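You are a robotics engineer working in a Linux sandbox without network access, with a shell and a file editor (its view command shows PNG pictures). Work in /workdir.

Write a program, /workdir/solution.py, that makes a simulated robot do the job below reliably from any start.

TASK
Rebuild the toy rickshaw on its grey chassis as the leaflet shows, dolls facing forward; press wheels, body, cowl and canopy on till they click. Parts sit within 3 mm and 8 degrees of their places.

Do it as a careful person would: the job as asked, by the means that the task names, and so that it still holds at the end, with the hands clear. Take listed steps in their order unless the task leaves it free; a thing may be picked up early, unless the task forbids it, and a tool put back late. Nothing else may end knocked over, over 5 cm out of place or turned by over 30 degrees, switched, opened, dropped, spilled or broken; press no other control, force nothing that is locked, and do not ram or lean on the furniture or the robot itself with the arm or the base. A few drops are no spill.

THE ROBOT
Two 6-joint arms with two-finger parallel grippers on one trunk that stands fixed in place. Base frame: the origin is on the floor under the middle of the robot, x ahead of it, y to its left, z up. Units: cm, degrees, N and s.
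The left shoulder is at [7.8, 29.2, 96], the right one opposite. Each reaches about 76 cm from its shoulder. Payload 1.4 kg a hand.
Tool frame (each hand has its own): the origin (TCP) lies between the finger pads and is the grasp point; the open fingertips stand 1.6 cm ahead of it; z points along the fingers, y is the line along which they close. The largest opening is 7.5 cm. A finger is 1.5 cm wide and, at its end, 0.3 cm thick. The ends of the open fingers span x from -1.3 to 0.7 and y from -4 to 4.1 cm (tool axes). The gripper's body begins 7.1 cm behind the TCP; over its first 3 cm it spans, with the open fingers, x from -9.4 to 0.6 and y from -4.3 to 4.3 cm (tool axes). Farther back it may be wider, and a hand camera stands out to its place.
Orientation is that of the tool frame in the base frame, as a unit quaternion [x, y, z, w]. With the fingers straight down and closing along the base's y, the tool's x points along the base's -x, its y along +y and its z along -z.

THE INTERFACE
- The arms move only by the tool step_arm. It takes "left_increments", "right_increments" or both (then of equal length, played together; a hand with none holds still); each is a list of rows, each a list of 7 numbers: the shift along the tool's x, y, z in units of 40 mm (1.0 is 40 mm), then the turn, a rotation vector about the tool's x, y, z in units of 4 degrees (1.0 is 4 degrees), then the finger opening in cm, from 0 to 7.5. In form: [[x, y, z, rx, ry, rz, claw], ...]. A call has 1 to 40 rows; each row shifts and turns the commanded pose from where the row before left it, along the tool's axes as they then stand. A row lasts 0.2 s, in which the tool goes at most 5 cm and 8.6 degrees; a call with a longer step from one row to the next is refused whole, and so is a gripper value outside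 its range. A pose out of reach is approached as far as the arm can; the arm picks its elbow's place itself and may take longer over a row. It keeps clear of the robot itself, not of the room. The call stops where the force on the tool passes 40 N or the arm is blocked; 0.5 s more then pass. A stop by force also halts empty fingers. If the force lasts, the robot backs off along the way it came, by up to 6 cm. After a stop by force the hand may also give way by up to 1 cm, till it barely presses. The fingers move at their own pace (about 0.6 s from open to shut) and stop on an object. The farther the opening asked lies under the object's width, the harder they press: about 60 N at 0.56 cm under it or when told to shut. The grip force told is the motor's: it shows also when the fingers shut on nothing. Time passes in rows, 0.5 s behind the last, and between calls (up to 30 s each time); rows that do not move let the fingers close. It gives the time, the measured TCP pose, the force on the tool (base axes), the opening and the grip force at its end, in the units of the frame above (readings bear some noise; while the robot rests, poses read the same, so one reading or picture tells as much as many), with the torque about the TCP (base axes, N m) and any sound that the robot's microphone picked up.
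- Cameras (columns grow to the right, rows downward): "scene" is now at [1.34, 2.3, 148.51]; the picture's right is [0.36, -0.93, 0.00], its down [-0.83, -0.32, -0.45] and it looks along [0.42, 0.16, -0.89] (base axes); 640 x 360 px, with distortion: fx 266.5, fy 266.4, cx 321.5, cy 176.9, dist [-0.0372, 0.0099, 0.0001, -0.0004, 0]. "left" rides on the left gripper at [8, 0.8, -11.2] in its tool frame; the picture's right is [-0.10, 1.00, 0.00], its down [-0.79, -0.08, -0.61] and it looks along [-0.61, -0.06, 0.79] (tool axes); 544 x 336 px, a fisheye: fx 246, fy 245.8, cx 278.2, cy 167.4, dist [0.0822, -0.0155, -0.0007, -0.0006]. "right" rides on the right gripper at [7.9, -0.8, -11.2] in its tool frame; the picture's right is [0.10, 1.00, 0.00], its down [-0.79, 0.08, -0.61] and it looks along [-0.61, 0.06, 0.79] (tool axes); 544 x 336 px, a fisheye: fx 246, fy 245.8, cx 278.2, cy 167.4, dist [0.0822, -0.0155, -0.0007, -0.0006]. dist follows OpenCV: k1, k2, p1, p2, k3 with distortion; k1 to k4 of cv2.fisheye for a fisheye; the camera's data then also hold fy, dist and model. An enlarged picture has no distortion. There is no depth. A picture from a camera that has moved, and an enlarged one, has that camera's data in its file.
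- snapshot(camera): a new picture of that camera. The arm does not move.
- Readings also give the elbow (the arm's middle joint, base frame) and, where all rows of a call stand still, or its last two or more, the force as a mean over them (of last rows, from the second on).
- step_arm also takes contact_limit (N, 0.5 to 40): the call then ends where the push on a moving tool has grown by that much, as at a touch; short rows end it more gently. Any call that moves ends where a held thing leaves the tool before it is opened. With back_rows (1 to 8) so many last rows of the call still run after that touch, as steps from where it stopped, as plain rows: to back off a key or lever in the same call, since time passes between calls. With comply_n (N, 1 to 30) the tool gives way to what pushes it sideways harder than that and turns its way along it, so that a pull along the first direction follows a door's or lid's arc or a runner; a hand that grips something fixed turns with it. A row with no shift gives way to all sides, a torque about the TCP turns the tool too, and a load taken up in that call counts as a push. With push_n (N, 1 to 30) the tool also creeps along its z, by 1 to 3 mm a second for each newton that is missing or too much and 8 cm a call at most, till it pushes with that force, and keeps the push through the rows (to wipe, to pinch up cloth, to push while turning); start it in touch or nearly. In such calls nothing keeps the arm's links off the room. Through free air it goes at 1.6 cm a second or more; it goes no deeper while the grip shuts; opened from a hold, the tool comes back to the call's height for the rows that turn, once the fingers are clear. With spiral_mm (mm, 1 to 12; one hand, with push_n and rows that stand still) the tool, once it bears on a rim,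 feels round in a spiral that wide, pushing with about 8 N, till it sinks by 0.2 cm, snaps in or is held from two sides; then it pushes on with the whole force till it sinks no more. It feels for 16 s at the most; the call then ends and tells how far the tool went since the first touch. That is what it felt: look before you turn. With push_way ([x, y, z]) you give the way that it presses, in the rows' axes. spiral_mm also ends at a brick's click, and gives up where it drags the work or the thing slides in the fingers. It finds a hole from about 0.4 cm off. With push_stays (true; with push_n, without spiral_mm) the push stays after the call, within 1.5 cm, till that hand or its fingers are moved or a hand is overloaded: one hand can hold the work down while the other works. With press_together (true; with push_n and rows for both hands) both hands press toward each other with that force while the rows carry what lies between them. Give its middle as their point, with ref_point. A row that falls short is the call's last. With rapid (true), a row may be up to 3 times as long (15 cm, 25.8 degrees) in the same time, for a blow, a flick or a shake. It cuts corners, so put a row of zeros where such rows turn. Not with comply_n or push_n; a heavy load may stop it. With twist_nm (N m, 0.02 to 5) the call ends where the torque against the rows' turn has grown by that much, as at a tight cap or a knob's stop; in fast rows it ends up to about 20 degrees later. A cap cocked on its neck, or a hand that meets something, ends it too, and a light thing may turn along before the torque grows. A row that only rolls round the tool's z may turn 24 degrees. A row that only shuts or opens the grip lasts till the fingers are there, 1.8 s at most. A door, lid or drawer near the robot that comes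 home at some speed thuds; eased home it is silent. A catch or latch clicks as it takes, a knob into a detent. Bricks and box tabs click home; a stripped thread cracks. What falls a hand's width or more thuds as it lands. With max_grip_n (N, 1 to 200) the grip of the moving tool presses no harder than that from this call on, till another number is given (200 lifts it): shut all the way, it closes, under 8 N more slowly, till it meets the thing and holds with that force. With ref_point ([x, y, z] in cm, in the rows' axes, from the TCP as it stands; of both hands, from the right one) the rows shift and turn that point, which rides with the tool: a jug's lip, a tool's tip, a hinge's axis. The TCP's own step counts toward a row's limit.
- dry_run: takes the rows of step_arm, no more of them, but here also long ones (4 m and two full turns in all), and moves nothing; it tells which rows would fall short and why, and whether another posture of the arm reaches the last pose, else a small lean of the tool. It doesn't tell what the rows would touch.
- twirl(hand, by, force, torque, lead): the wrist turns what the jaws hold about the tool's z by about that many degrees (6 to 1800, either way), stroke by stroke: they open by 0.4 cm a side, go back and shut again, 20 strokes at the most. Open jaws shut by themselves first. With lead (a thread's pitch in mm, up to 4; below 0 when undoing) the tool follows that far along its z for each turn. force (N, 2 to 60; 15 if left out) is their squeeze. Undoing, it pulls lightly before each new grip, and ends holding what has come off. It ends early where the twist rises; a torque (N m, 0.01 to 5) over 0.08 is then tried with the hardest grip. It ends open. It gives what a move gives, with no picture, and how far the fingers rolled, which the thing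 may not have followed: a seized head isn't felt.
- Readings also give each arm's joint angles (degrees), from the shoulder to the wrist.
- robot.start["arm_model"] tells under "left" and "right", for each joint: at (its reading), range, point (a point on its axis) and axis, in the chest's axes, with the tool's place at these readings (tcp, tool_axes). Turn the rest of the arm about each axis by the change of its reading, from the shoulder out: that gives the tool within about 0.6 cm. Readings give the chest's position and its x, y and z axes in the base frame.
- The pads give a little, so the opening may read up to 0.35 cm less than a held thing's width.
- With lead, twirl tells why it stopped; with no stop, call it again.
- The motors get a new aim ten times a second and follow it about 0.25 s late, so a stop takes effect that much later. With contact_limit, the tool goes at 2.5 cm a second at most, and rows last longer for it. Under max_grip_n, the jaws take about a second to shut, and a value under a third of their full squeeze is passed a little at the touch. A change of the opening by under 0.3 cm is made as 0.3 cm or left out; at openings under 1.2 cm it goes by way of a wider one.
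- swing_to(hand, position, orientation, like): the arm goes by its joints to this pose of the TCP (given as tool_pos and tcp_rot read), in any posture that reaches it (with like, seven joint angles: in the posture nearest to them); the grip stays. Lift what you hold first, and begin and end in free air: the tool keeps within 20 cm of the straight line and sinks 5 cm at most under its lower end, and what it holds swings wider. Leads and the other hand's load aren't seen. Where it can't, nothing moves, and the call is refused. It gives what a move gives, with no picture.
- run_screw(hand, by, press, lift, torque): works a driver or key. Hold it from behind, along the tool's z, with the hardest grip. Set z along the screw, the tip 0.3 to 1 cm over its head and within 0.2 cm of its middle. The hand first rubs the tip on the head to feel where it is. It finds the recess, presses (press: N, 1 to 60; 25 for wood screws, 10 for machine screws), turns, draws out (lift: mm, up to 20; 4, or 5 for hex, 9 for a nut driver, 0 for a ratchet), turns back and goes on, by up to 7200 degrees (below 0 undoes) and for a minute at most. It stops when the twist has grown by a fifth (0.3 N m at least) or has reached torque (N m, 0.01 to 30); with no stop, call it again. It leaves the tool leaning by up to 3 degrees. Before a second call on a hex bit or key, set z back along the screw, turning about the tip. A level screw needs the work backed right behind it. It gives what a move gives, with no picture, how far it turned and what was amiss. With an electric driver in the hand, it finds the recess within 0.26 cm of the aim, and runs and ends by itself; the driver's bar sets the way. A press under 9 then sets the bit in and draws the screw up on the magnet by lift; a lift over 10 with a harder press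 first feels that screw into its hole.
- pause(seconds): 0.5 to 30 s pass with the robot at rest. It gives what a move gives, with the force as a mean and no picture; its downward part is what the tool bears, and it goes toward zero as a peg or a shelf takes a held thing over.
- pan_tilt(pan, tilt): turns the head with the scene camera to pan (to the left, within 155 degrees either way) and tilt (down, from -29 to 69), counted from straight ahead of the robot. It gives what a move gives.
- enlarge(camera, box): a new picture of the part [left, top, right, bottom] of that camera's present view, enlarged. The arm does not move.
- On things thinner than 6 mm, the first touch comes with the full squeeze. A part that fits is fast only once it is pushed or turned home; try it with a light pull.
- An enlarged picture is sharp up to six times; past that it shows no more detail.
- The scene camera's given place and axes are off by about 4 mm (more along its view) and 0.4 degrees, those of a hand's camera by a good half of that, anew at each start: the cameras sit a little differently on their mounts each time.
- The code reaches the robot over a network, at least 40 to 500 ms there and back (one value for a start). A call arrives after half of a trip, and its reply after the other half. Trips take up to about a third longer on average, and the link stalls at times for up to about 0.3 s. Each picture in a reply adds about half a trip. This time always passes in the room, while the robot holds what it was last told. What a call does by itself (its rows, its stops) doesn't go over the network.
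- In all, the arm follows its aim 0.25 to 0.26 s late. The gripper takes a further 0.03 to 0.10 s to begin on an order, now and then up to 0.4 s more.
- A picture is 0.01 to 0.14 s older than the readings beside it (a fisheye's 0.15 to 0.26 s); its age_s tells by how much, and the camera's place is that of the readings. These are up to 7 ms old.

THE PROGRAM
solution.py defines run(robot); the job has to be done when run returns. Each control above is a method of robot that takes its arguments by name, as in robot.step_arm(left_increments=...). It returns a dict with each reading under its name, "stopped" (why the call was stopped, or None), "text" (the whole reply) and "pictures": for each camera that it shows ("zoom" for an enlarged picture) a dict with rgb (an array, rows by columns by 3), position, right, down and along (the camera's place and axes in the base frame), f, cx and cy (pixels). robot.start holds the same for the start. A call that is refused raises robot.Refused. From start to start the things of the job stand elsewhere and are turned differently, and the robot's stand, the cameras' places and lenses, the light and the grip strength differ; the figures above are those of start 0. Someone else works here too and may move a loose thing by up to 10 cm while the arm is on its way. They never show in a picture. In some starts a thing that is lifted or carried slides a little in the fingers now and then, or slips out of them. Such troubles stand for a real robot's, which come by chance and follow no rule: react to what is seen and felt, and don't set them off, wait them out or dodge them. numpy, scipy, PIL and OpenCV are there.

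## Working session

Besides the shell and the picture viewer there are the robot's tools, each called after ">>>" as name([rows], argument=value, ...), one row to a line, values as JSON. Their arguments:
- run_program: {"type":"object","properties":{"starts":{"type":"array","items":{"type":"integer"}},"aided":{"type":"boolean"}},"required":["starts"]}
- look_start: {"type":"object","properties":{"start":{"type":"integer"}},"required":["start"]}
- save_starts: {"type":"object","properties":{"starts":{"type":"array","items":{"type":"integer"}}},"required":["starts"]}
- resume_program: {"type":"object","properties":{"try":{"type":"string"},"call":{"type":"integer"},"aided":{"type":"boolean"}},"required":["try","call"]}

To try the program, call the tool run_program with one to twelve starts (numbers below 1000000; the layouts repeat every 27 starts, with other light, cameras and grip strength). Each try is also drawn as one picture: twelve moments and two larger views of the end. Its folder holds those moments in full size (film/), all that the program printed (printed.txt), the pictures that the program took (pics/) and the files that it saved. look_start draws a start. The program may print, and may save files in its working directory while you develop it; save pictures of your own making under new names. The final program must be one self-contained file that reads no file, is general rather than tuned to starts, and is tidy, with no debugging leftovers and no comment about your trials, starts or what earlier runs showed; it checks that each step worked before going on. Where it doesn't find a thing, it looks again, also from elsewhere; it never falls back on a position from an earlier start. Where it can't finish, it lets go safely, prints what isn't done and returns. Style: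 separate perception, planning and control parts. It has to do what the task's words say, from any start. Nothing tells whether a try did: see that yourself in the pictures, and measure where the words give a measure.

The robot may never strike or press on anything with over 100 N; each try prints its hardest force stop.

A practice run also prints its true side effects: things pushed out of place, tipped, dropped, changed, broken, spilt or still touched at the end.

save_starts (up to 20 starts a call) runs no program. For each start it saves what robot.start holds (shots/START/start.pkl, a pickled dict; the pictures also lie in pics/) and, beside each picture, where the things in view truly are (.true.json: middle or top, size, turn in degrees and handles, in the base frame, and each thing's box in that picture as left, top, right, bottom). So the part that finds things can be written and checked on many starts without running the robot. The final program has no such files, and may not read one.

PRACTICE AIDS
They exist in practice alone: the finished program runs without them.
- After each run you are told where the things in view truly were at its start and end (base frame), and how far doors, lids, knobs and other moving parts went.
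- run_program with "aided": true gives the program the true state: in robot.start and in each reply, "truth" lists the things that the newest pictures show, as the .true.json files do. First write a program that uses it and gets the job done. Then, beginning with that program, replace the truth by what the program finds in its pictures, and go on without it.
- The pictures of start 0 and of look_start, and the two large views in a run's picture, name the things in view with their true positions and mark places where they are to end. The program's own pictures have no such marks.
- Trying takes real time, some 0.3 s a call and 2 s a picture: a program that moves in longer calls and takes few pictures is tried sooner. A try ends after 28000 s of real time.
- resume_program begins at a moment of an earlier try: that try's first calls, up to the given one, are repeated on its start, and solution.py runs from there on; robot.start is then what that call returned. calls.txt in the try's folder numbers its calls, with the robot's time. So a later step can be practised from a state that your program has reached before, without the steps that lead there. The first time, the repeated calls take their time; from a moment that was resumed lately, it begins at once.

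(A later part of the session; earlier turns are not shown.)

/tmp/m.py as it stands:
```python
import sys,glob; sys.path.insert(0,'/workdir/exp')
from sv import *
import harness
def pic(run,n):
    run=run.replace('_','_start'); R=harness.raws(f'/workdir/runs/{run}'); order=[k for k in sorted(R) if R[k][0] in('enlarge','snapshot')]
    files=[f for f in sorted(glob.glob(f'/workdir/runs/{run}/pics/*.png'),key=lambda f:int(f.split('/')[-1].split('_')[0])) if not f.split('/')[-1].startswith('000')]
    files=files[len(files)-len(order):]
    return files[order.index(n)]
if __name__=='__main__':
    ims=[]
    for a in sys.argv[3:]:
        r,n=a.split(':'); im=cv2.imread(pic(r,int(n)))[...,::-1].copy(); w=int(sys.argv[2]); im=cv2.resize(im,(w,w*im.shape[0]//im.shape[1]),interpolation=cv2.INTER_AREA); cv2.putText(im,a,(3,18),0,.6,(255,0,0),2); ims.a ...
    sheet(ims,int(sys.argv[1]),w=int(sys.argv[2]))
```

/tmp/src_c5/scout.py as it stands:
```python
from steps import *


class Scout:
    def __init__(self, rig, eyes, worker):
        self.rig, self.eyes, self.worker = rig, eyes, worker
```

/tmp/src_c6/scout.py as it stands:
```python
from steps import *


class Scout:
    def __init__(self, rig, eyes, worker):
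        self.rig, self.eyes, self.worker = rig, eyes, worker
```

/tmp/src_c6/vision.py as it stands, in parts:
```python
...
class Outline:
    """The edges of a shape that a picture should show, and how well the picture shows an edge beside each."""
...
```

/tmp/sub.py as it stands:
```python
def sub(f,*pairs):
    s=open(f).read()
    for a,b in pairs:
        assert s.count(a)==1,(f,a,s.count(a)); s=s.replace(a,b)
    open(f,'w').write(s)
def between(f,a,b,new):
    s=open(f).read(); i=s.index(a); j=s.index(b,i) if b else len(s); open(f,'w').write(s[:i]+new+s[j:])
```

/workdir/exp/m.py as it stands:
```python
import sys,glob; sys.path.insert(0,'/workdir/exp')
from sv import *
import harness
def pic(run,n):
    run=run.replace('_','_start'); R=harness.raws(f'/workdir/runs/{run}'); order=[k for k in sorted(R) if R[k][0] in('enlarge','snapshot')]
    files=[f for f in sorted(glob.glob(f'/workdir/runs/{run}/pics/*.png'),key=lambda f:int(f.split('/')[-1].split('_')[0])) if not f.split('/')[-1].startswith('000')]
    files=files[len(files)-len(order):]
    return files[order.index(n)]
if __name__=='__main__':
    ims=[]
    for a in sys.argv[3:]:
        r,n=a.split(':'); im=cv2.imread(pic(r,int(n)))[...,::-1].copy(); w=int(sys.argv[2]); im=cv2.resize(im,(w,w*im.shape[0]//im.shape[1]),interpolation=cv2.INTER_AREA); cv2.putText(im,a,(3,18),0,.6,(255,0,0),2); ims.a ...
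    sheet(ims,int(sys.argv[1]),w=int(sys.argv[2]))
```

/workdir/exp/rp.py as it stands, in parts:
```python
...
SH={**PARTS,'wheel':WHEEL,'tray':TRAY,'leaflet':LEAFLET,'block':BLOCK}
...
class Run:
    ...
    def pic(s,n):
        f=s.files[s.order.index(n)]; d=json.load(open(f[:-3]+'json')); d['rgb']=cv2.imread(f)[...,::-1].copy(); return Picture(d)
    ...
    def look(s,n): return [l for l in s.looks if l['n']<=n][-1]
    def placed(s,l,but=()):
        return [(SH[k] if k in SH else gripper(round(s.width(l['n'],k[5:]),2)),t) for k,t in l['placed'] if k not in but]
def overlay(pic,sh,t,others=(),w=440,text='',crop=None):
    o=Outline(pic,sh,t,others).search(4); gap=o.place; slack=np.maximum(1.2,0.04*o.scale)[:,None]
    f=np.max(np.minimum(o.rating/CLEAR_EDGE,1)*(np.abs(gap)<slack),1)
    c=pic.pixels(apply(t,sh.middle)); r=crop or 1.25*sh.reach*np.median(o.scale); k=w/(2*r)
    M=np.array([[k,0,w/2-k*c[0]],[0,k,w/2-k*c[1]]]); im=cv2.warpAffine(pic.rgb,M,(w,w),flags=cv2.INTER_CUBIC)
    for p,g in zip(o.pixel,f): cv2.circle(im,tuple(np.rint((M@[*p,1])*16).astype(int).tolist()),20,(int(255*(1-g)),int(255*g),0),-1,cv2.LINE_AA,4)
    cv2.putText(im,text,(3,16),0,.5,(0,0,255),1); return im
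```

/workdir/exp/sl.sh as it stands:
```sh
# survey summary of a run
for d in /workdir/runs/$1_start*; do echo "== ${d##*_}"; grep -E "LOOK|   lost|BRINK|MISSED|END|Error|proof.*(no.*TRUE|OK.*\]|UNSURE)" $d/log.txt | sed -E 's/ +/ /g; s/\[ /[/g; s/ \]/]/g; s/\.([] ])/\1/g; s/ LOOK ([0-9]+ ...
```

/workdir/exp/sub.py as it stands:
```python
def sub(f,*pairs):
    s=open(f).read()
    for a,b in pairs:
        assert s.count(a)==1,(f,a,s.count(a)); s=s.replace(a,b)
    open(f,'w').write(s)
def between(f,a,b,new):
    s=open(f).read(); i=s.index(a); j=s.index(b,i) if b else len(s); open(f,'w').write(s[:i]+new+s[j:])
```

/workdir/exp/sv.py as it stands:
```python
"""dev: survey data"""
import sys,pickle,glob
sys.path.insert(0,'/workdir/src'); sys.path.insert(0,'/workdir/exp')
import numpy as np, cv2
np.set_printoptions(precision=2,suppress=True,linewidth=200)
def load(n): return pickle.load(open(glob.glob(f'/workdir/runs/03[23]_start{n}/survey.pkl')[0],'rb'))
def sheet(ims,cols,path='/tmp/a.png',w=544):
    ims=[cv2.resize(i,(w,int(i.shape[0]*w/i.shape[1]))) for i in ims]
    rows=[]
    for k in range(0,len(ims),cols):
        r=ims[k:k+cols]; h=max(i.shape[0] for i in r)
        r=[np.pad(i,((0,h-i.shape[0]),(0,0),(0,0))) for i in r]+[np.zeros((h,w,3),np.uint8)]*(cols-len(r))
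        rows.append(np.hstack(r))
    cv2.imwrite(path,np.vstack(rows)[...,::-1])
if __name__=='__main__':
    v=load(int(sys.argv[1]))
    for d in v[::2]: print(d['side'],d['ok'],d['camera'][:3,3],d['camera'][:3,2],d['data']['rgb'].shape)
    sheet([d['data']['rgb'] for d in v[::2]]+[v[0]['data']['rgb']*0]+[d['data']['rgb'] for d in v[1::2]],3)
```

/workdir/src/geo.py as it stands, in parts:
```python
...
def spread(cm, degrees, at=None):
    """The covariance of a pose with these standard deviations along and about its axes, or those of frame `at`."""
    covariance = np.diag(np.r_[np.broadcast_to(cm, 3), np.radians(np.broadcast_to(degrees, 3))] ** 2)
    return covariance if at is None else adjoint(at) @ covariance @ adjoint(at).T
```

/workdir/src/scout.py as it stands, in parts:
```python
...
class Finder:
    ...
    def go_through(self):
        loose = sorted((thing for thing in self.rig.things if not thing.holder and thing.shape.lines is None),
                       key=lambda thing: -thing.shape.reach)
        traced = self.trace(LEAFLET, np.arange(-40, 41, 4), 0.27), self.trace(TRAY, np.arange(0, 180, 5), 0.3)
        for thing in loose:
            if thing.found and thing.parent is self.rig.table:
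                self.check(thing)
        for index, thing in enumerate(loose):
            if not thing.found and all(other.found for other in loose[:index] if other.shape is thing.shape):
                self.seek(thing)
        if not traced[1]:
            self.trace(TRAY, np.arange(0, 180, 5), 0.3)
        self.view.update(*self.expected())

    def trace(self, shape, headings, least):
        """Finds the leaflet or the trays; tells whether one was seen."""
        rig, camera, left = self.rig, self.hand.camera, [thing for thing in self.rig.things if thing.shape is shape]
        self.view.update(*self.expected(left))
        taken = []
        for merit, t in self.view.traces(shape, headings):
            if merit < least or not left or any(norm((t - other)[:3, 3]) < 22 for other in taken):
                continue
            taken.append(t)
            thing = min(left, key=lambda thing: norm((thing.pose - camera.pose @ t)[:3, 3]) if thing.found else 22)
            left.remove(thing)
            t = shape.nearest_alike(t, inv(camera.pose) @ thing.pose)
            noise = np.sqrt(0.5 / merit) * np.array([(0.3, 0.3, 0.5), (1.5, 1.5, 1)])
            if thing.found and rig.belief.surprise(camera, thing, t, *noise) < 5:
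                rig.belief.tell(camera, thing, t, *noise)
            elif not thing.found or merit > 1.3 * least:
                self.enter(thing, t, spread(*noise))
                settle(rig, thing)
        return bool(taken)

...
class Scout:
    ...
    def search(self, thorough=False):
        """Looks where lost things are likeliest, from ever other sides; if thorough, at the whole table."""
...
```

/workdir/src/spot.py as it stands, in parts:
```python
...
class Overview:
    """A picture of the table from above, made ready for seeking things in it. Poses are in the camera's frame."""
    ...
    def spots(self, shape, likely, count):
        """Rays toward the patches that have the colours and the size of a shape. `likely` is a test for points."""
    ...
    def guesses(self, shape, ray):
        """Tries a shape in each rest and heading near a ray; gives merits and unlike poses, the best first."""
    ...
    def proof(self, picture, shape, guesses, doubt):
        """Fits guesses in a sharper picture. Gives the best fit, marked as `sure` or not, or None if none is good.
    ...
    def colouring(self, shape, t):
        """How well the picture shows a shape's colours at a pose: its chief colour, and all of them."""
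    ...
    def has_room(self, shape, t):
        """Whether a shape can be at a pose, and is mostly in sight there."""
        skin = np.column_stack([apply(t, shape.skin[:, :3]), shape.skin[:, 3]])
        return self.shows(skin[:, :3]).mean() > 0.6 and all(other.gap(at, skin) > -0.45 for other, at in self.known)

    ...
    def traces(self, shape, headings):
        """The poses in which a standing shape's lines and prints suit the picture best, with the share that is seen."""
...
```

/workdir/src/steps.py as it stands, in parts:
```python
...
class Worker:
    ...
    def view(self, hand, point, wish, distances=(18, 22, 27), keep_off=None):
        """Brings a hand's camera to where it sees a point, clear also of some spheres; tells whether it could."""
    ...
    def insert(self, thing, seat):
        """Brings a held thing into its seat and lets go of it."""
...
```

View /tmp/a.png

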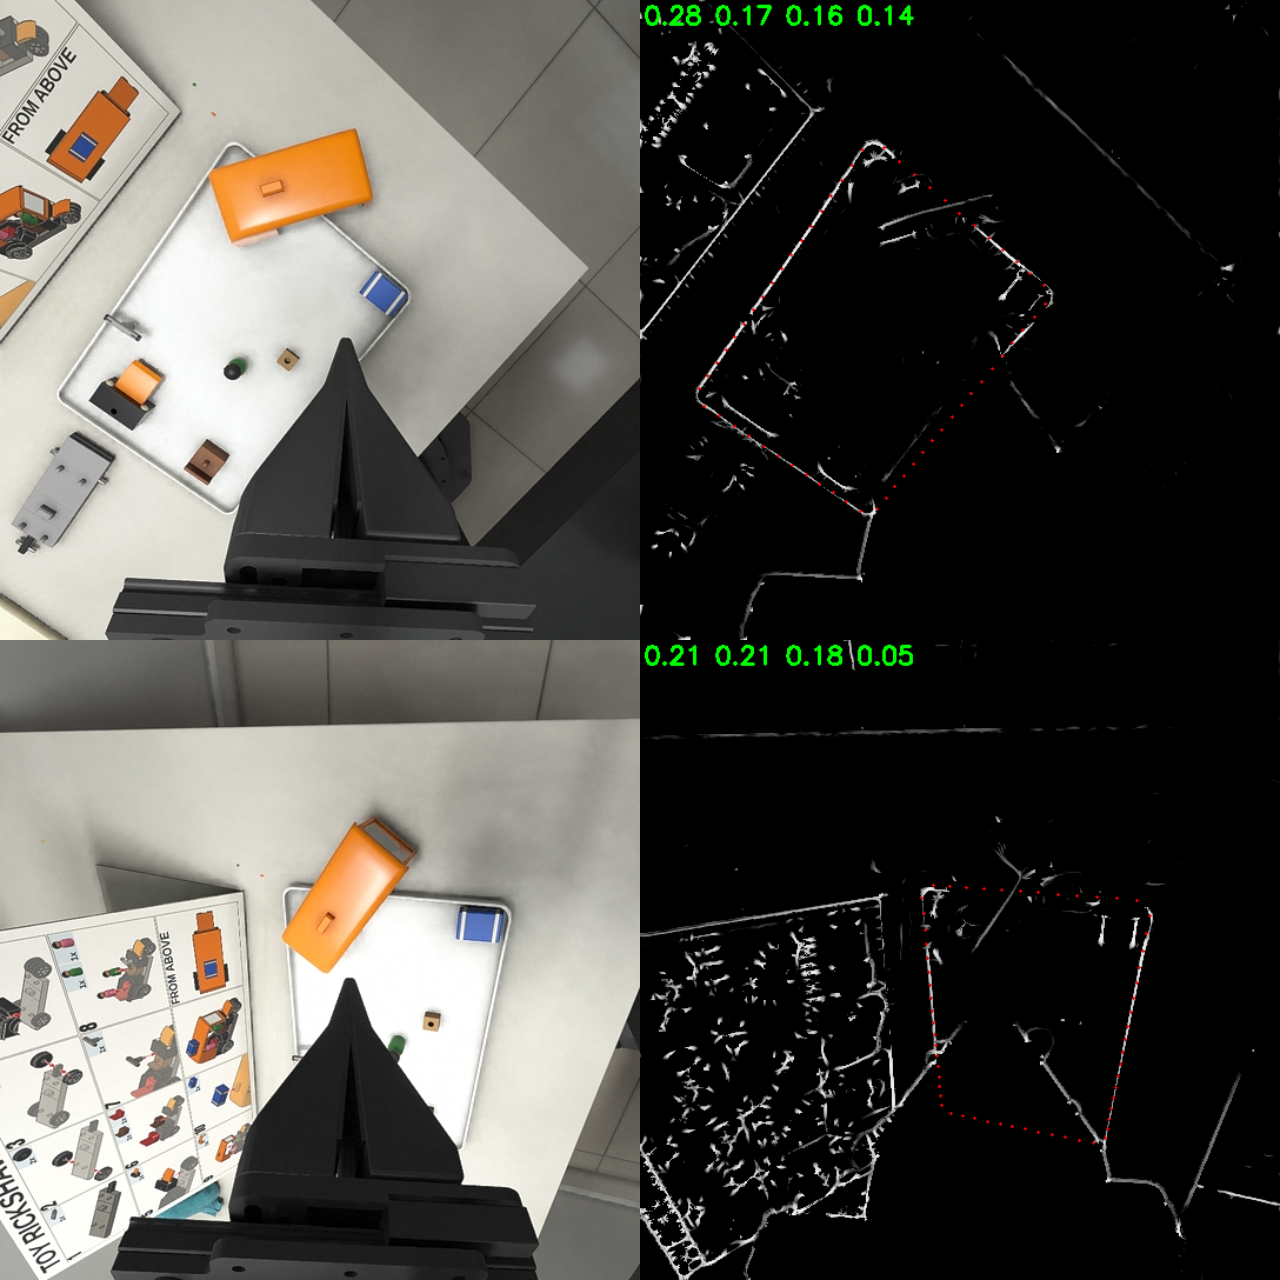

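```bash
cd /workdir; python - <<'E'
exec(open('/tmp/sub.py').read())
sub('src/scout.py',('''        taken = []
        for merit, t in self.view.traces(shape, headings):
            if merit < least or not left''','''        taken, traces = [], self.view.traces(shape, headings)
        for (merit, t), (next_best, _) in zip(traces, traces[1:]):
            if merit + 0.6 * (merit - next_best) < least or not left'''),
("self.trace(LEAFLET, np.arange(-40, 41, 4), 0.27)","self.trace(LEAFLET, np.arange(-40, 41, 4), 0.32)"),
("self.trace(TRAY, np.arange(0, 180, 5), 0.3)\n        for","self.trace(TRAY, np.arange(0, 180, 5), 0.32)\n        for"),
("            self.trace(TRAY, np.arange(0, 180, 5), 0.3)\n","            self.trace(TRAY, np.arange(0, 180, 5), 0.32)\n"),
("merit > 1.3 * least","merit > 1.2 * least"))
E
cat solution.py; python -c "
import sys; sys.path.insert(0,'exp'); import harness"
```

```text
import sys; sys.path.insert(0,'/workdir/exp'); import harness
def run(robot): harness.survey_only(robot)
```

>>> run_program(starts=[0,6,11,12,14,16], aided=true)

```text
start 0: the program ran to its end; ended at 203 s after 118 calls; force stops 0; side effects: none; picture: runs/036_start0/film.png
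truly, at the start (base frame, cm): rickshaw chassis middle [34.5, 14.9, 75.0], turned -17.0 degrees; rear bench middle [48.3, 48.0, 76.4], turned -82.0 degrees; passenger doll middle [49.4, 40.1, 76.4], turned -82.0 degrees; driver seat middle [39.2, 0.0, 76.0], turned -91.0 degrees; driver doll middle [34.3, -22.9, 76.4], turned 77.0 degrees; handlebar middle [52.2, -5.7, 74.9], turned -90.0 degrees; toy suitcase middle [43.2, -23.0, 75.2], turned 90.0 degrees; rickshaw wheel middle [36.7, 57.9, 74.9], turned -82.0 degrees; rickshaw wheel middle [37.7, 51.0, 74.9], turned -82.0 degrees; rickshaw wheel middle [38.7, 44.0, 74.9], turned -82.0 degrees; rickshaw wheel middle [39.8, 37.1, 74.9], turned -82.0 degrees; rear body middle [46.8, 57.5, 76.0], turned -82.0 degrees; front cowl middle [49.4, -1.5, 75.7], turned -91.0 degrees; rickshaw canopy middle [49.1, -17.0, 77.6], turned -91.0 degrees; white parts tray middle [44.2, -11.2, 74.8], turned -91.0 degrees; cream parts tray middle [44.0, 48.4, 74.7], turned -82.0 degrees
truly, at the end (base frame, cm): rickshaw chassis middle [34.5, 14.9, 75.0], turned -17.0 degrees; rear bench middle [48.3, 48.0, 76.4], turned -82.0 degrees; passenger doll middle [49.4, 40.1, 76.4], turned -82.0 degrees; driver seat middle [39.2, 0.0, 76.0], turned -91.0 degrees; driver doll middle [34.3, -22.9, 76.4], turned 77.0 degrees; handlebar middle [52.2, -5.7, 74.9], turned -90.0 degrees; toy suitcase middle [43.2, -23.0, 75.2], turned 90.0 degrees; rickshaw wheel middle [38.7, 44.0, 74.9], turned -82.0 degrees; rickshaw wheel middle [39.8, 37.1, 74.9], turned -82.0 degrees; rear body middle [46.8, 57.5, 76.0], turned -82.0 degrees; front cowl middle [49.4, -1.5, 75.7], turned -91.0 degrees; rickshaw canopy middle [49.1, -17.0, 77.6],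 turned -91.0 degrees; cream parts tray middle [44.0, 48.4, 74.7], turned -82.0 degrees; white parts tray middle [44.2, -11.2, 74.8], turned -91.0 degrees; teal painting t-shirt middle [81.3, 27.1, 77.7], its own corners (two of the hem, then the upper outer ends) [[73.3, 27.2, 74.2], [80.7, 28.2, 74.1], [86.2, 17.7, 74.1], [75.9, 35.4, 74.1]], the middle of its top edge [89.7, 25.7, 74.5], 19% lying open; rickshaw leaflet middle [70.9, -8.7, 87.3], turned -98.0 degrees

start 6: the program ran to its end; ended at 263 s after 171 calls; force stops 0; side effects: none; picture: runs/036_start6/film.png
truly, at the start (base frame, cm): rickshaw chassis middle [34.5, 15.0, 75.0], turned 35.0 degrees; rear bench middle [50.2, 40.2, 76.4], turned -90.0 degrees; passenger doll middle [50.2, 32.2, 76.4], turned -90.0 degrees; driver seat middle [37.7, -7.4, 76.0], turned -89.0 degrees; driver doll middle [41.1, -17.8, 76.4], turned -134.0 degrees; handlebar middle [55.5, -26.0, 74.5], turned -90.0 degrees; toy suitcase middle [33.8, -30.0, 75.2], turned -92.0 degrees; rickshaw wheel middle [40.1, 51.6, 74.9], turned -90.0 degrees; rickshaw wheel middle [40.1, 44.6, 74.9], turned -90.0 degrees; rickshaw wheel middle [40.2, 37.6, 74.9], turned -90.0 degrees; rickshaw wheel middle [40.2, 30.6, 74.9], turned -90.0 degrees; rear body middle [50.1, 49.8, 76.0], turned -90.0 degrees; front cowl middle [47.9, -8.6, 75.7], turned -89.0 degrees; rickshaw canopy middle [47.4, -19.4, 77.6], turned 90.0 degrees; white parts tray middle [43.0, -18.5, 74.8], turned -89.0 degrees; rickshaw leaflet middle [67.0, -11.8, 87.3], turned -91.0 degrees
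truly, at the end (base frame, cm): rickshaw chassis middle [34.5, 15.0, 75.0], turned 35.0 degrees; rear bench middle [50.2, 40.2, 76.4], turned -90.0 degrees; passenger doll middle [50.2, 32.2, 76.4], turned -90.0 degrees; driver seat middle [37.7, -7.4, 76.0], turned -89.0 degrees; driver doll middle [41.1, -17.8, 76.4], turned -134.0 degrees; handlebar middle [55.5, -26.0, 74.5], turned -90.0 degrees; toy suitcase middle [33.8, -30.0, 75.2], turned -92.0 degrees; rickshaw wheel middle [40.1, 51.6, 74.9], turned -90.0 degrees; rickshaw wheel middle [40.1, 44.6, 74.9], turned -90.0 degrees; rickshaw wheel middle [40.2, 37.6, 74.9], turned -90.0 degrees; rickshaw wheel middle [40.2, 30.6, 74.9], turned -90.0 degrees; rear body middle [50.1, 49.8, 76.0], turned -90.0 degrees; front cowl middle [47.9, -8.6, 75.7], turned -89.0 degrees; rickshaw canopy middle [47.4, -19.4, 77.6], turned 90.0 degrees; white parts tray middle [43.0, -18.5, 74.8], turned -89.0 degrees; cream parts tray middle [46.0, 41.2, 74.7], turned -90.0 degrees

start 11: the program ran to its end; ended at 205 s after 109 calls; force stops 0; side effects: none; picture: runs/036_start11/film.png
truly, at the start (base frame, cm): rickshaw chassis middle [48.7, 5.6, 75.0], turned -26.0 degrees; rear bench middle [50.5, 34.2, 76.4], turned -81.0 degrees; passenger doll middle [51.7, 26.3, 76.4], turned -81.0 degrees; driver seat middle [37.2, -8.7, 76.0], turned -93.0 degrees; driver doll middle [33.5, -24.5, 76.4], turned -76.0 degrees; handlebar middle [57.1, -30.1, 75.3], turned 20.0 degrees; toy suitcase middle [37.1, -31.6, 75.2], turned -151.0 degrees; rickshaw wheel middle [38.8, 44.1, 74.9], turned -81.0 degrees; rickshaw wheel middle [39.9, 37.2, 74.9], turned -81.0 degrees; rickshaw wheel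 middle [41.0, 30.2, 74.9], turned -81.0 degrees; rickshaw wheel middle [42.1, 23.3, 74.9], turned -81.0 degrees; rear body middle [49.0, 43.8, 76.0], turned -81.0 degrees; front cowl middle [47.4, -10.5, 75.7], turned -93.0 degrees; rickshaw canopy middle [46.5, -26.1, 77.6], turned -93.0 degrees; white parts tray middle [41.8, -20.1, 74.8], turned -93.0 degrees; cream parts tray middle [46.2, 34.6, 74.7], turned -81.0 degrees
truly, at the end (base frame, cm): rickshaw chassis middle [48.7, 5.6, 75.0], turned -26.0 degrees; rear bench middle [50.5, 34.2, 76.4], turned -81.0 degrees; passenger doll middle [51.7, 26.3, 76.4], turned -81.0 degrees; driver seat middle [37.2, -8.7, 76.0], turned -93.0 degrees; driver doll middle [33.5, -24.5, 76.4], turned -76.0 degrees; handlebar middle [57.1, -30.1, 75.3], turned 20.0 degrees; toy suitcase middle [37.1, -31.6, 75.2], turned -151.0 degrees; rickshaw wheel middle [38.8, 44.1, 74.9], turned -81.0 degrees; rickshaw wheel middle [39.9, 37.2, 74.9], turned -81.0 degrees; rickshaw wheel middle [41.0, 30.2, 74.9], turned -81.0 degrees; rickshaw wheel middle [42.1, 23.3, 74.9], turned -81.0 degrees; rear body middle [49.0, 43.8, 76.0], turned -81.0 degrees; front cowl middle [47.4, -10.5, 75.7], turned -93.0 degrees; rickshaw canopy middle [46.5, -26.1, 77.6], turned -93.0 degrees; cream parts tray middle [46.2, 34.6, 74.7], turned -81.0 degrees; white parts tray middle [41.8, -20.1, 74.8], turned -93.0 degrees

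start 12: the program ran to its end; ended at 157 s after 104 calls; force stops 0; side effects: none; picture: runs/036_start12/film.png
truly, at the start (base frame, cm): rickshaw chassis middle [52.8, 9.1, 75.0], turned 92.0 degrees; rear bench middle [54.8, 38.5, 76.4], turned -95.0 degrees; passenger doll middle [54.0, 30.5, 76.4], turned -95.0 degrees; driver seat middle [42.7, -5.4, 76.0], turned -90.0 degrees; driver doll middle [46.2, -15.3, 76.4], turned 38.0 degrees; handlebar middle [56.7, -12.0, 75.7], turned 94.0 degrees; toy suitcase middle [39.5, -30.0, 75.2], turned -178.0 degrees; rickshaw wheel middle [45.8, 50.8, 74.9], turned -95.0 degrees; rickshaw wheel middle [45.2, 43.8, 74.9], turned -95.0 degrees; rickshaw wheel middle [44.6, 36.9, 74.9], turned -95.0 degrees; rickshaw wheel middle [44.0, 29.9, 74.9], turned -95.0 degrees; rear body middle [55.6, 48.0, 76.0], turned -95.0 degrees; front cowl middle [52.9, -6.7, 75.7], turned -90.0 degrees; rickshaw canopy middle [51.5, -31.8, 77.5], turned -125.0 degrees; white parts tray middle [47.9, -16.5, 74.8], turned -90.0 degrees; cream parts tray middle [50.7, 39.8, 74.7], turned -95.0 degrees
truly, at the end (base frame, cm): rickshaw chassis middle [52.8, 9.1, 75.0], turned 92.0 degrees; rear bench middle [54.8, 38.5, 76.4], turned -95.0 degrees; passenger doll middle [54.0, 30.5, 76.4], turned -95.0 degrees; driver seat middle [42.7, -5.4, 76.0], turned -90.0 degrees; driver doll middle [46.2, -15.3, 76.4], turned 38.0 degrees; handlebar middle [56.7, -12.0, 75.7], turned 94.0 degrees; toy suitcase middle [39.5, -30.0, 75.2], turned -178.0 degrees; rickshaw wheel middle [45.8, 50.8, 74.9], turned -95.0 degrees; rickshaw wheel middle [45.2, 43.8, 74.9], turned -95.0 degrees; rickshaw wheel middle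 [44.6, 36.9, 74.9], turned -95.0 degrees; rickshaw wheel middle [44.0, 29.9, 74.9], turned -95.0 degrees; rear body middle [55.6, 48.0, 76.0], turned -95.0 degrees; front cowl middle [52.9, -6.7, 75.7], turned -90.0 degrees; rickshaw canopy middle [51.5, -31.8, 77.5], turned -125.0 degrees; cream parts tray middle [50.7, 39.8, 74.7], turned -95.0 degrees; white parts tray middle [47.9, -16.5, 74.8], turned -90.0 degrees

start 14: the program ran to its end; ended at 212 s after 144 calls; force stops 0; side effects: none; picture: runs/036_start14/film.png
truly, at the start (base frame, cm): rickshaw chassis middle [40.7, 1.8, 75.0], turned -96.0 degrees; rear bench middle [55.6, 31.2, 76.4], turned -85.0 degrees; passenger doll middle [56.3, 23.3, 76.4], turned -85.0 degrees; driver seat middle [44.2, -16.7, 76.0], turned -99.0 degrees; driver doll middle [46.0, -31.8, 76.4], turned -9.0 degrees; handlebar middle [57.0, -28.6, 74.9], turned 101.0 degrees; toy suitcase middle [44.0, -36.2, 75.2], turned -156.0 degrees; rickshaw wheel middle [44.6, 41.8, 74.9], turned -85.0 degrees; rickshaw wheel middle [45.2, 34.8, 74.9], turned -85.0 degrees; rickshaw wheel middle [45.8, 27.8, 74.9], turned -85.0 degrees; rickshaw wheel middle [46.5, 20.8, 74.9], turned -85.0 degrees; rear body middle [54.7, 40.8, 76.0], turned -85.0 degrees; front cowl middle [54.1, -19.5, 75.7], turned -99.0 degrees; rickshaw canopy middle [51.7, -34.9, 77.6], turned -99.0 degrees; white parts tray middle [47.7, -28.5, 74.8], turned -99.0 degrees; cream parts tray middle [51.3, 31.8, 74.7], turned -85.0 degrees
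truly, at the end (base frame, cm): rickshaw chassis middle [40.7, 1.8, 75.0], turned -96.0 degrees; rear bench middle [55.6, 31.2, 76.4], turned -85.0 degrees; passenger doll middle [56.3, 23.3, 76.4], turned -85.0 degrees; driver seat middle [44.2, -16.7, 76.0], turned -99.0 degrees; driver doll middle [46.0, -31.8, 76.4], turned -9.0 degrees; handlebar middle [57.0, -28.6, 74.9], turned 101.0 degrees; toy suitcase middle [44.0, -36.2, 75.2], turned -156.0 degrees; rickshaw wheel middle [44.6, 41.8, 74.9], turned -85.0 degrees; rickshaw wheel middle [45.2, 34.8, 74.9], turned -85.0 degrees; rickshaw wheel middle [45.8, 27.8, 74.9], turned -85.0 degrees; rickshaw wheel middle [46.5, 20.8, 74.9], turned -85.0 degrees; rear body middle [54.7, 40.8, 76.0], turned -85.0 degrees; front cowl middle [54.1, -19.5, 75.7], turned -99.0 degrees; rickshaw canopy middle [51.7, -34.9, 77.6], turned -99.0 degrees; white parts tray middle [47.7, -28.5, 74.8], turned -99.0 degrees; cream parts tray middle [51.3, 31.8, 74.7], turned -85.0 degrees

start 16: the program ran to its end; ended at 209 s after 143 calls; force stops 0; side effects: none; picture: runs/036_start16/film.png
truly, at the start (base frame, cm): rickshaw chassis middle [47.8, 7.0, 75.0], turned 69.0 degrees; rear bench middle [48.2, 32.5, 76.4], turned -98.0 degrees; passenger doll middle [47.2, 24.6, 76.4], turned -98.0 degrees; driver seat middle [37.6, -8.1, 76.0], turned -88.0 degrees; driver doll middle [36.4, -18.6, 76.4], turned 73.0 degrees; toy suitcase middle [42.3, -32.3, 75.2], turned -161.0 degrees; rickshaw wheel middle [39.8, 45.2, 74.9], turned -98.0 degrees; rickshaw wheel middle [38.9, 38.3, 74.9], turned -98.0 degrees; rickshaw wheel middle [38.0, 31.4, 74.9], turned -98.0 degrees; rickshaw wheel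 middle [37.0, 24.4, 74.9], turned -98.0 degrees; rear body middle [49.5, 42.1, 76.0], turned -98.0 degrees; front cowl middle [47.8, -9.0, 75.7], turned -88.0 degrees; rickshaw canopy middle [48.3, -24.6, 77.6], turned -88.0 degrees; white parts tray middle [43.1, -19.0, 74.8], turned -88.0 degrees; rickshaw leaflet middle [67.4, -16.4, 87.3], turned -86.0 degrees; cream parts tray middle [44.2, 34.1, 74.7], turned -98.0 degrees
truly, at the end (base frame, cm): rickshaw chassis middle [47.8, 7.0, 75.0], turned 69.0 degrees; rear bench middle [48.2, 32.5, 76.4], turned -98.0 degrees; passenger doll middle [47.2, 24.6, 76.4], turned -98.0 degrees; driver seat middle [37.6, -8.1, 76.0], turned -88.0 degrees; driver doll middle [36.4, -18.6, 76.4], turned 73.0 degrees; toy suitcase middle [42.3, -32.3, 75.2], turned -161.0 degrees; rickshaw wheel middle [39.8, 45.2, 74.9], turned -98.0 degrees; rickshaw wheel middle [38.9, 38.3, 74.9], turned -98.0 degrees; rickshaw wheel middle [38.0, 31.4, 74.9], turned -98.0 degrees; rickshaw wheel middle [37.0, 24.4, 74.9], turned -98.0 degrees; rear body middle [49.5, 42.1, 76.0], turned -98.0 degrees; front cowl middle [47.8, -9.0, 75.7], turned -88.0 degrees; rickshaw canopy middle [48.3, -24.6, 77.6], turned -88.0 degrees; white parts tray middle [43.1, -19.0, 74.8], turned -88.0 degrees; cream parts tray middle [44.2, 34.1, 74.7], turned -98.0 degrees; rickshaw leaflet middle [67.4, -16.4, 87.3], turned -86.0 degrees
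```

```bash
cd /workdir; L=1000 bash exp/sl.sh 036
```

```text
== start0
| 4r(47,-29) ! 17 UNSURE 59/72 56/72 50/74 50/74 [40 -14 75] chassis body cowl seat bench hb pas canopy w w w w leaflet tray| 20l(46,2) ! 21 chassis UNSURE 90/93 90/93 84/64 83/67 TRUE ! 22 canopy UNSURE 58/44 58/73 56/26 52/34 TRUE ! 29 w no 43/18 42/8 TRUE ! 32 hb UNSURE 63/67 58/18 58/26 54/17 TRUE body bench pas w w w tray| 36l(48,46) body| 47l(51,63)| 55l(34,14)| 61r(52,-5) ! 66 hb no 62/60 58/29 52/36 52/31 TRUE| 68r(48,-17) ! 72 hb UNSURE 60/75 54/29 51/35 51/25 TRUE| 74r(51,-6) ! 79 hb UNSURE 58/72 56/34 52/23 50/20 TRUE 79 r hb MISSED 82 r MISSED ! 83 hb UNSURE 58/75 56/36 52/28 50/23 TRUE| 89r(48,-17) ! 91 canopy UNSURE 54/47 51/76 48/34 47/46 TRUE ! 94 UNSURE 64/84 61/83 55/75 55/72 [39 -14 75]| 96l(37,18)| 102r(37,18) ! 107 w UNSURE 65/83 52/73 52/81 47/62 TRUE BRINKS 20.4/-0.5 19.9/-1.5END 118 203.2 124
 COMPARE 118 map [ 0. 0.5 -0.2] 0.7 LOST
== start11
| 4l(47,29) ! 5 chassis UNSURE 85/94 84/93 82/64 81/69 TRUE cowl seat hb driver canopy suitcase leaflet tray| 21r(47,-31) ! 22 canopy UNSURE 50/94 50/94 46/46 45/34 TRUE seat| 29r(35,-11) ! 30 chassis UNSURE 88/93 80/64 80/93 78/69 TRUE ! 35 seat UNSURE 61/100 59/76 58/82 58/85 TRUE ! 36 UNSURE 60/82 57/72 47/70 47/73 [37 -22 75]| 38l(49,6)| 42r(37,-7) ! 46 cowl UNSURE 55/78 49/52 46/20 45/22 TRUE 52 r MISSED| 55r(47,-25)| 62l(49,6)| 70r(47,-25) ! 72 canopy UNSURE 49/49 48/73 45/32 40/20 TRUE ! 76 UNSURE 46/51 43/56 39/22 39/20 [37 -22 74] ! 77 UNSURE 45/61 42/44 38/22 38/22 [37 -22 74]| 79l(41,8) 88 l MISSED| 93r(41,8) ! 97 w UNSURE 55/81 46/82 46/69 44/63 TRUE BRINKS 20.6/1.0 20.5/0.5END 109 204.7 106
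 COMPARE 109 map [ 0.1 -1.1 0. ] -1.5 leaflet [ 0.3 -0.8 0. ] y-1 t0; LOST block
== start12
| 4l(47,29) chassis cowl seat hb driver canopy suitcase leaflet tray| 23l(39,49) chassis cowl seat hb driver canopy suitcase leaflet tray| 35r(47,-29) ! 37 canopy UNSURE 55/81 55/89 52/63 52/62 TRUE ! 39 seat UNSURE 58/97 57/99 56/93 55/80 TRUE ! 43 UNSURE 63/64 60/62 51/71 51/70 [42 -18 75]| 45r(41,-4) ! 46 chassis UNSURE 79/84 77/87 74/67 69/75 TRUE| 51r(51,-30) ! 57 UNSURE 31/87 29/72 29/62 28/87 [43 -18 75]| 59r(51,-31)| 68l(45,9) ! 69 chassis UNSURE 87/91 83/90 81/71 81/67 TRUE| 76r(46,8) ! 82 w UNSURE 50/80 50/89 43/83 43/62 TRUE ! 84 w UNSURE 51/82 46/87 42/86 41/79 TRUE ! 86 w UNSURE 56/85 47/73 46/85 45/64 TRUE BRINKS 25.5/-1.5 25.4/-1.0END 104 156.9 98
 COMPARE 104 map [-0.4 -0.1 -0. ] 0.9 tray [ 0.1 -0.5 -0.1] y1 t0; LOST
== start14
| 4l(47,29) chassis cowl seat hb driver canopy suitcase leaflet tray| 23r(47,-29) ! 25 chassis no 52/25 52/18 52/26 51/18 TRUE ! 27 canopy UNSURE 64/86 61/81 55/63 54/50 TRUE ! 29 seat UNSURE 59/98 56/72 56/77 56/94 TRUE ! 32 hb UNSURE 53/17 52/68 51/29 45/40 TRUE ! 35 UNSURE 59/79 56/83 44/75 44/77 [42 -28 75] chassis| 37l(41,45) chassis| 51r(37,-18) 58 r MISSED ! 59 chassis UNSURE 86/91 84/92 84/66 82/72 TRUE| 62l(39,3)| 68r(57,-28) ! 70 canopy UNSURE 48/79 45/44 43/21 40/33 TRUE ! 75 hb no 56/33 54/41 49/68 49/30 TRUE| 80r(51,-35) ! 86 UNSURE 55/68 52/73 50/65 50/66 [41 -30 75]| 89r(56,-28) ! 91 canopy UNSURE 49/75 46/40 45/42 42/31 TRUE ! 96 hb UNSURE 57/34 55/45 51/70 48/27 TRUE| 101r(50,-35) ! 106 hb no 57/33 55/46 51/36 49/35 TRUE 109 r MISSED| 114l(44,0) ! 120 w UNSURE 55/84 46/84 45/70 43/66 TRUE ! 125 hb no 55/28 48/20 46/26 TRUE| 129r(44,0) ! 132 w UNSURE 54/78 52/76 46/66 45/80 TRUE BRINKS 25.3/-1.5 25.3/-2.0END 144 211.9 124
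 COMPARE 144 map [-0.2 0.9 -0.2] 1.4 leaflet [ 0.6 -0.7 0. ] y-1 t0; LOST block
== start16
| 4l(47,29) ! 5 chassis UNSURE 84/92 83/41 80/93 77/45 TRUE cowl seat hb driver canopy suitcase leaflet tray| 24r(47,-34) ! 25 canopy UNSURE 47/92 47/53 45/87 41/41 TRUE ! 28 hb UNSURE 71/77 56/37 52/47 46/16 TRUE seat driver| 32r(36,-14) ! 33 chassis UNSURE 83/79 82/69 82/81 78/65 TRUE ! 38 driver no 48/83 47/71 47/73 46/70 TRUE ! 39 UNSURE 60/80 57/73 45/74 45/75 [39 -22 75] driver| 41l(56,48) driver| 46r(50,-25) 47 r canopy MISSED 51 r hb MISSED ! 53 UNSURE 51/70 48/74 47/63 47/62 [39 -22 75] ! 54 canopy UNSURE 41/75 39/53 37/32 36/37 TRUE hb| 60r(51,-22) ! 62 canopy UNSURE 49/68 48/76 45/50 41/36 TRUE ! 67 UNSURE 58/77 55/77 48/73 48/71 [39 -22 75] hb| 72r(50,-21) ! 79 UNSURE 62/55 59/57 53/69 53/69 [38 -22 75] ! 80 hb UNSURE 62/75 53/44 43/33 41/14 TRUE| 84l(48,7) ! 87 canopy OK 37/98 33/30 33/44 32/44 TRUE ! 90 hb no 63/48 54/36 42/38 41/22 TRUE| 92r(54,-29) ! 97 UNSURE 68/88 65/86 55/72 55/74 [39 -22 75]| 99l(48,7) ! 101 chassis UNSURE 78/94 75/50 75/66 74/48 TRUE| 106l(40,7) ! 
 COMPARE 143 map [-0.1 -0.2 -0.2] -0.6 LOST
== start6
| 4r(47,-29) ! 8 canopy OK 48/87 46/86 43/38 43/48 TRUE ! 17 hb no 50/59 49/72 48/12 47/12 TRUE chassis body seat bench hb driver pas w w w w tray| 21r(36,-10) ! 24 chassis UNSURE 83/85 83/88 81/62 80/65 TRUE ! 26 seat UNSURE 62/78 62/89 62/80 62/100 TRUE ! 34 UNSURE 63/75 60/79 50/65 50/64 [38 -20 75] body bench hb pas w w w w tray| 36l(47,36) ! 40 bench UNSURE 70/100 62/81 61/57 60/60 TRUE body hb| 50l(54,56) hb| 63r(48,-17) ! 69 UNSURE 64/68 61/69 53/65 53/64 [39 -21 74] ! 70 hb no 55/60 52/18 51/59 50/16 TRUE hb| 74l(39,26) ! 75 chassis UNSURE 87/92 82/66 82/91 81/71 TRUE hb| 86r(49,-17) 87 r canopy MISSED 94 r MISSED ! 95 canopy UNSURE 46/74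 42/43 38/12 37/29 TRUE ! 96 hb UNSURE 52/64 49/75 48/52 48/53 [58 -30 75] ! 97 hb UNSURE 52/55 50/52 49/37 49/74 [58 -29 75]| 102l(34,15) ! 104 chassis UNSURE 78/94 75/93 71/68 70/72 TRUE ! 110 UNSURE 46/84 43/84 37/55 37/53 [39 -21 75]| 112r(55,-29)| 116r(48,-18) ! 118 canopy UNSURE 58/76 56/49 49/30 49/29 TRUE ! 119 canopy UNSURE 58/76 56/48
 COMPARE 171 map [ 0.6 -1.1 -0.1] -1.5 handlebar [-1.1 -4.8 0.5] y0 t0; leaflet [ 0.5 -0.3 0. ] y-0 t0; LOST
```

```bash
cd /workdir; grep -E "LOOK|handlebar" runs/036_start6/log.txt | sed -E 's/ +/ /g' | cut -c1-120 | tail -24; python exp/m.py 4 330 036_6:17 036_6:70 036_6:86 036_6:96 036_6:97 036_6:112 036_6:113 036_6:116
```

```text
 lost handlebar level 73.61
 LOOK 74 left [39. 26. 74.61] cpu 64
 proof 82 handlebar no 44/57 43/19 43/37 43/26 41/30 39/19 35/11 ext 3.7 [40. 20. 75.]
 proof 83 handlebar no 43/18 43/22 ext 2.1 [40. 19. 75.]
 proof 84 handlebar no 37/29 30/84 28/29 ext 3.7 [46. 51. 75.]
 lost handlebar level 73.85
 LOOK 86 right [ 49. -17. 74.85] cpu 72
 proof 96 handlebar UNSURE 52/64 49/75 48/52 48/53 46/12 44/17 39/7 ext 2.3 [ 58. -30. 75.]
 proof 97 handlebar UNSURE 52/55 50/52 49/37 49/74 46/18 41/19 40/14 37/14 ext 2.5 [ 58. -29. 75.]
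 proof 98 handlebar no 35/10 ext 4.4 [ 46. -14. 75.]
 FOUND 98 handlebar [ 56.53 -30.11 74.4 ] z [ 0.97 0.24 -0.03]
 LOOK 102 left [34.66 15.58 75.01] cpu 89
 LOOK 112 right [ 55.54 -29.76 74.99] cpu 101
 proof 114 handlebar no 42/39 40/48 39/57 37/13 ext 3.7 [ 57. -30. 75.]
 LOOK 116 right [ 48.27 -18.7 77.64] cpu 108
 LOOK 126 left [34.51 15.71 74.93] cpu 120
 LOOK 131 right [ 55.48 -29.62 75.01] cpu 127
 LOOK 136 right [ 48.31 -18.53 77.55] cpu 135
 COMPARE 141 map [ 0.5 -1.1 -0. ] -1.5 handlebar [-1.1 -4.9 0.5] y0 t0; passenger [0. 0. 0.] y-121 t0; leaflet [ 0.5 -0.
 LOOK 143 left [37.88 12.28 74. ] cpu 140
 LOOK 154 right [37.85 12.26 74.07] cpu 146
 COMPARE 162 map [ 0.5 -1. -0. ] -1.5 handlebar [-1.1 -4.8 0.5] y0 t0; passenger [0. 0. 0.] y-121 t0; leaflet [ 0.5 -0.3
 COMPARE 166 map [ 0.5 -1.1 -0. ] -1.5 handlebar [-1.1 -4.8 0.5] y0 t0; passenger [0. 0. 0.] y-121 t0; leaflet [ 0.5 -0.
 COMPARE 171 map [ 0.6 -1.1 -0.1] -1.5 handlebar [-1.1 -4.8 0.5] y0 t0; leaflet [ 0.5 -0.3 0. ] y-0 t0; LOST
```

View /tmp/a.png

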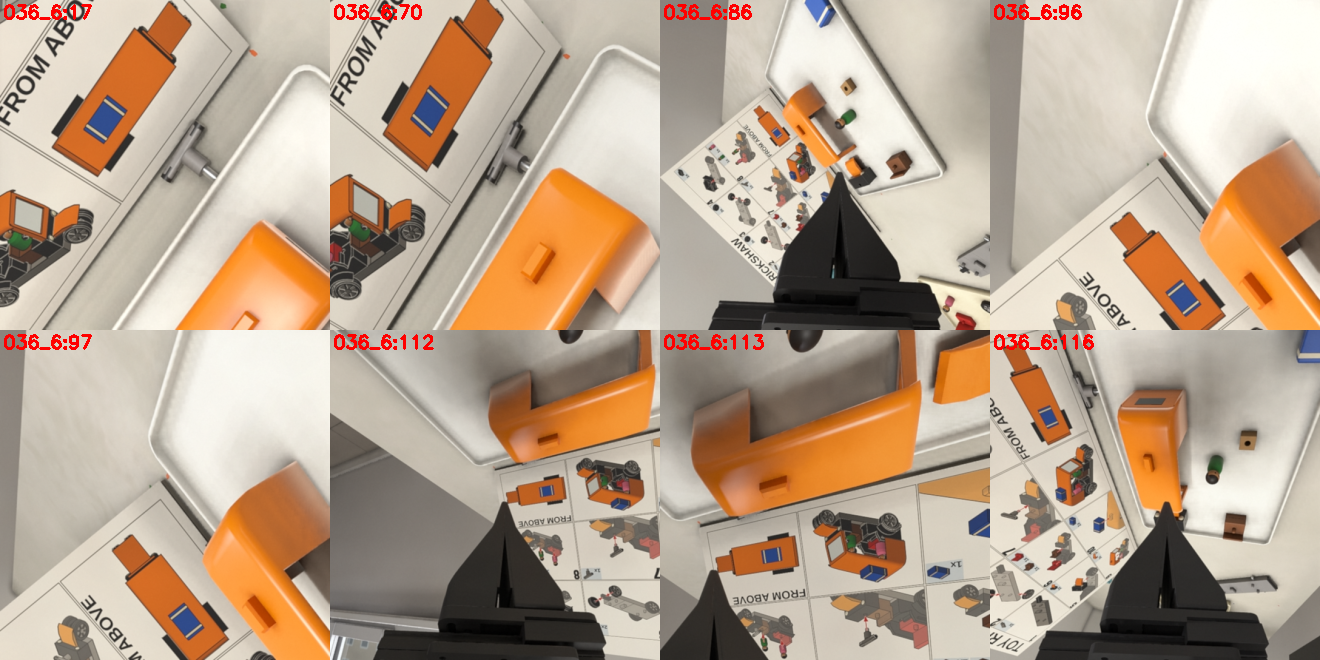

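```bash
cd /workdir; cat > /tmp/t3.py <<'E'
import sys; sys.path.insert(0,'/workdir/exp')
from rp import *
import spot as P
ims=[]; bf=best_fit
for a in sys.argv[2:]:
    r,n=a.split(':'); n=int(n); R=Run(r); l=R.look(n); name=sys.argv[1]; sh=SH[name]
    ov=Overview(R.pic(l['n']),l['table'],R.placed(l,[name])); pic=R.pic(n); ray=pic.rays(pic.size/2)
    rays=ov.spots(sh,lambda p:p[:,0]>15,8); ray=rays[np.argmax(rays@ray)]
    fits=[]
    P.best_fit=lambda *a:(fits.append(bf(*a)),fits[-1])[1]
    g=ov.guesses(sh,ray); best=ov.proof(pic,sh,g,spread(.2,.3))
    for (m,t),f in list(zip(g,fits+[None]*9))[:3]:
        ims.append(overlay(pic,sh,t,ov.known,240,f'{a} guess {m:.2f}'))
        ims.append(overlay(pic,sh,f.pose,ov.known,240,f'{f.merit:.2f} c{ov.colouring(sh,f.pose)[0]:.2f} {ov.has_room(sh,f.pose)} {"*"*(f is best)}') if f else ims[-1]*0)
sheet(ims,6,w=240)
E
python /tmp/t3.py handlebar 036_6:17 036_6:70 036_14:75 036_14:96 036_16:90
```

```text
numpy/_core/fromnumeric.py:3860: RuntimeWarning: Mean of empty slice.
  return _methods._mean(a, axis=axis, dtype=dtype,
numpy/_core/_methods.py:144: RuntimeWarning: invalid value encountered in scalar divide
  ret = ret.dtype.type(ret / rcount)
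Traceback (most recent call last):
  File "/tmp/t3.py", line 13, in <module>
    ims.append(overlay(pic,sh,t,ov.known,240,f'{a} guess {m:.2f}'))
               ~~~~~~~^^^^^^^^^^^^^^^^^^^^^^^^^^^^^^^^^^^^^^^^^^^^
  File "/workdir/exp/rp.py", line 29, in overlay
    o=Outline(pic,sh,t,others).search(4); gap=o.place; slack=np.maximum(1.2,0.04*o.scale)[:,None]
  File "/workdir/src/vision.py", line 133, in search
    strips = [self.picture.sample(line + s * width * self.tangent[:, None]) for s in (-1, 0, 1)]
              ~~~~~~~~~~~~~~~~~~~^^^^^^^^^^^^^^^^^^^^^^^^^^^^^^^^^^^^^^^^^^
  File "/workdir/src/vision.py", line 59, in sample
    return cv2.remap(self.tones if image is None else image, pixels[..., 0], pixels[..., 1], cv2.INTER_LINEAR,
           ~~~~~~~~~^^^^^^^^^^^^^^^^^^^^^^^^^^^^^^^^^^^^^^^^^^^^^^^^^^^^^^^^^^^^^^^^^^^^^^^^^^^^^^^^^^^^^^^^^^
cv2.error: OpenCV(4.12.0) /io/opencv/modules/imgproc/src/imgwarp.cpp:1703: error: (-215:Assertion failed) !_map1.empty() in function 'remap'
```

View /tmp/a.png

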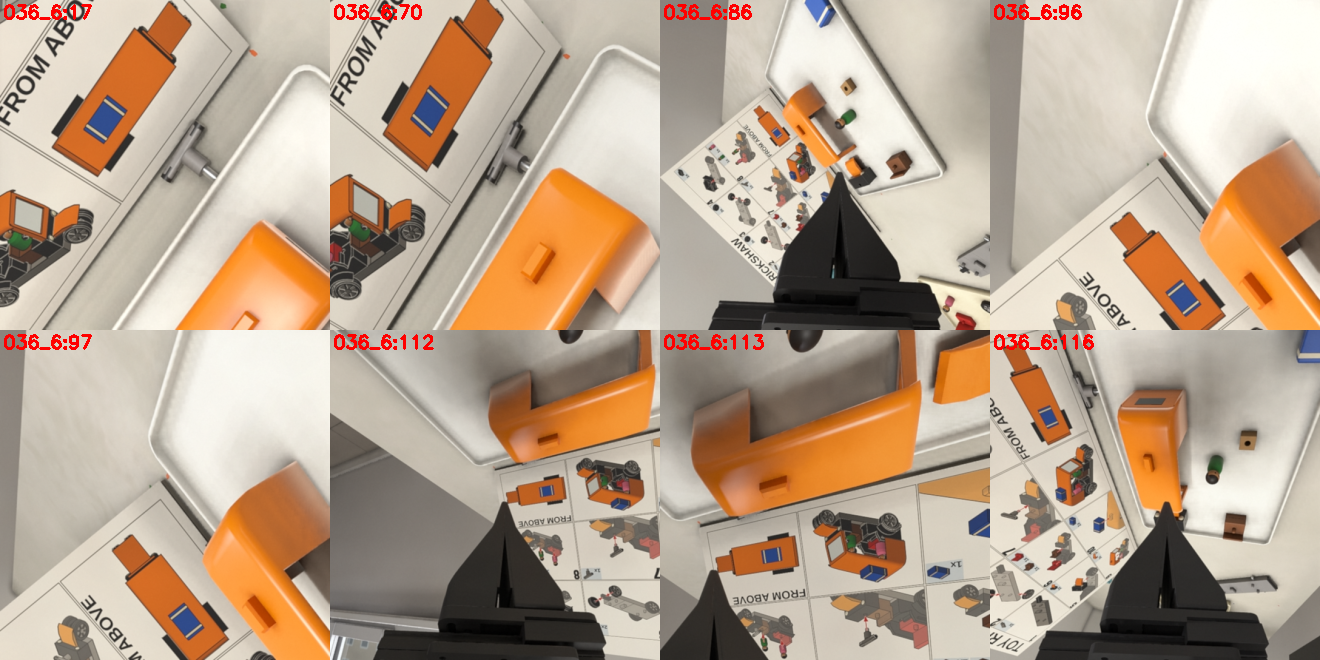

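```bash
cd /workdir; python - <<'E'
exec(open('/tmp/sub.py').read())
sub('exp/rp.py',("    o=Outline(pic,sh,t,others).search(4);","    o=Outline(pic,sh,t,others)\n    if len(o)<6: o=Outline(pic,sh,t); text+=' hidden'\n    if len(o)<6: return np.zeros((w,w,3),np.uint8)\n    o.search(4);"))
E
python /tmp/t3.py handlebar 036_6:17 036_6:70 036_14:75 036_14:96 036_16:90 2>&1 | tail -3
```

```text
(no output)
```

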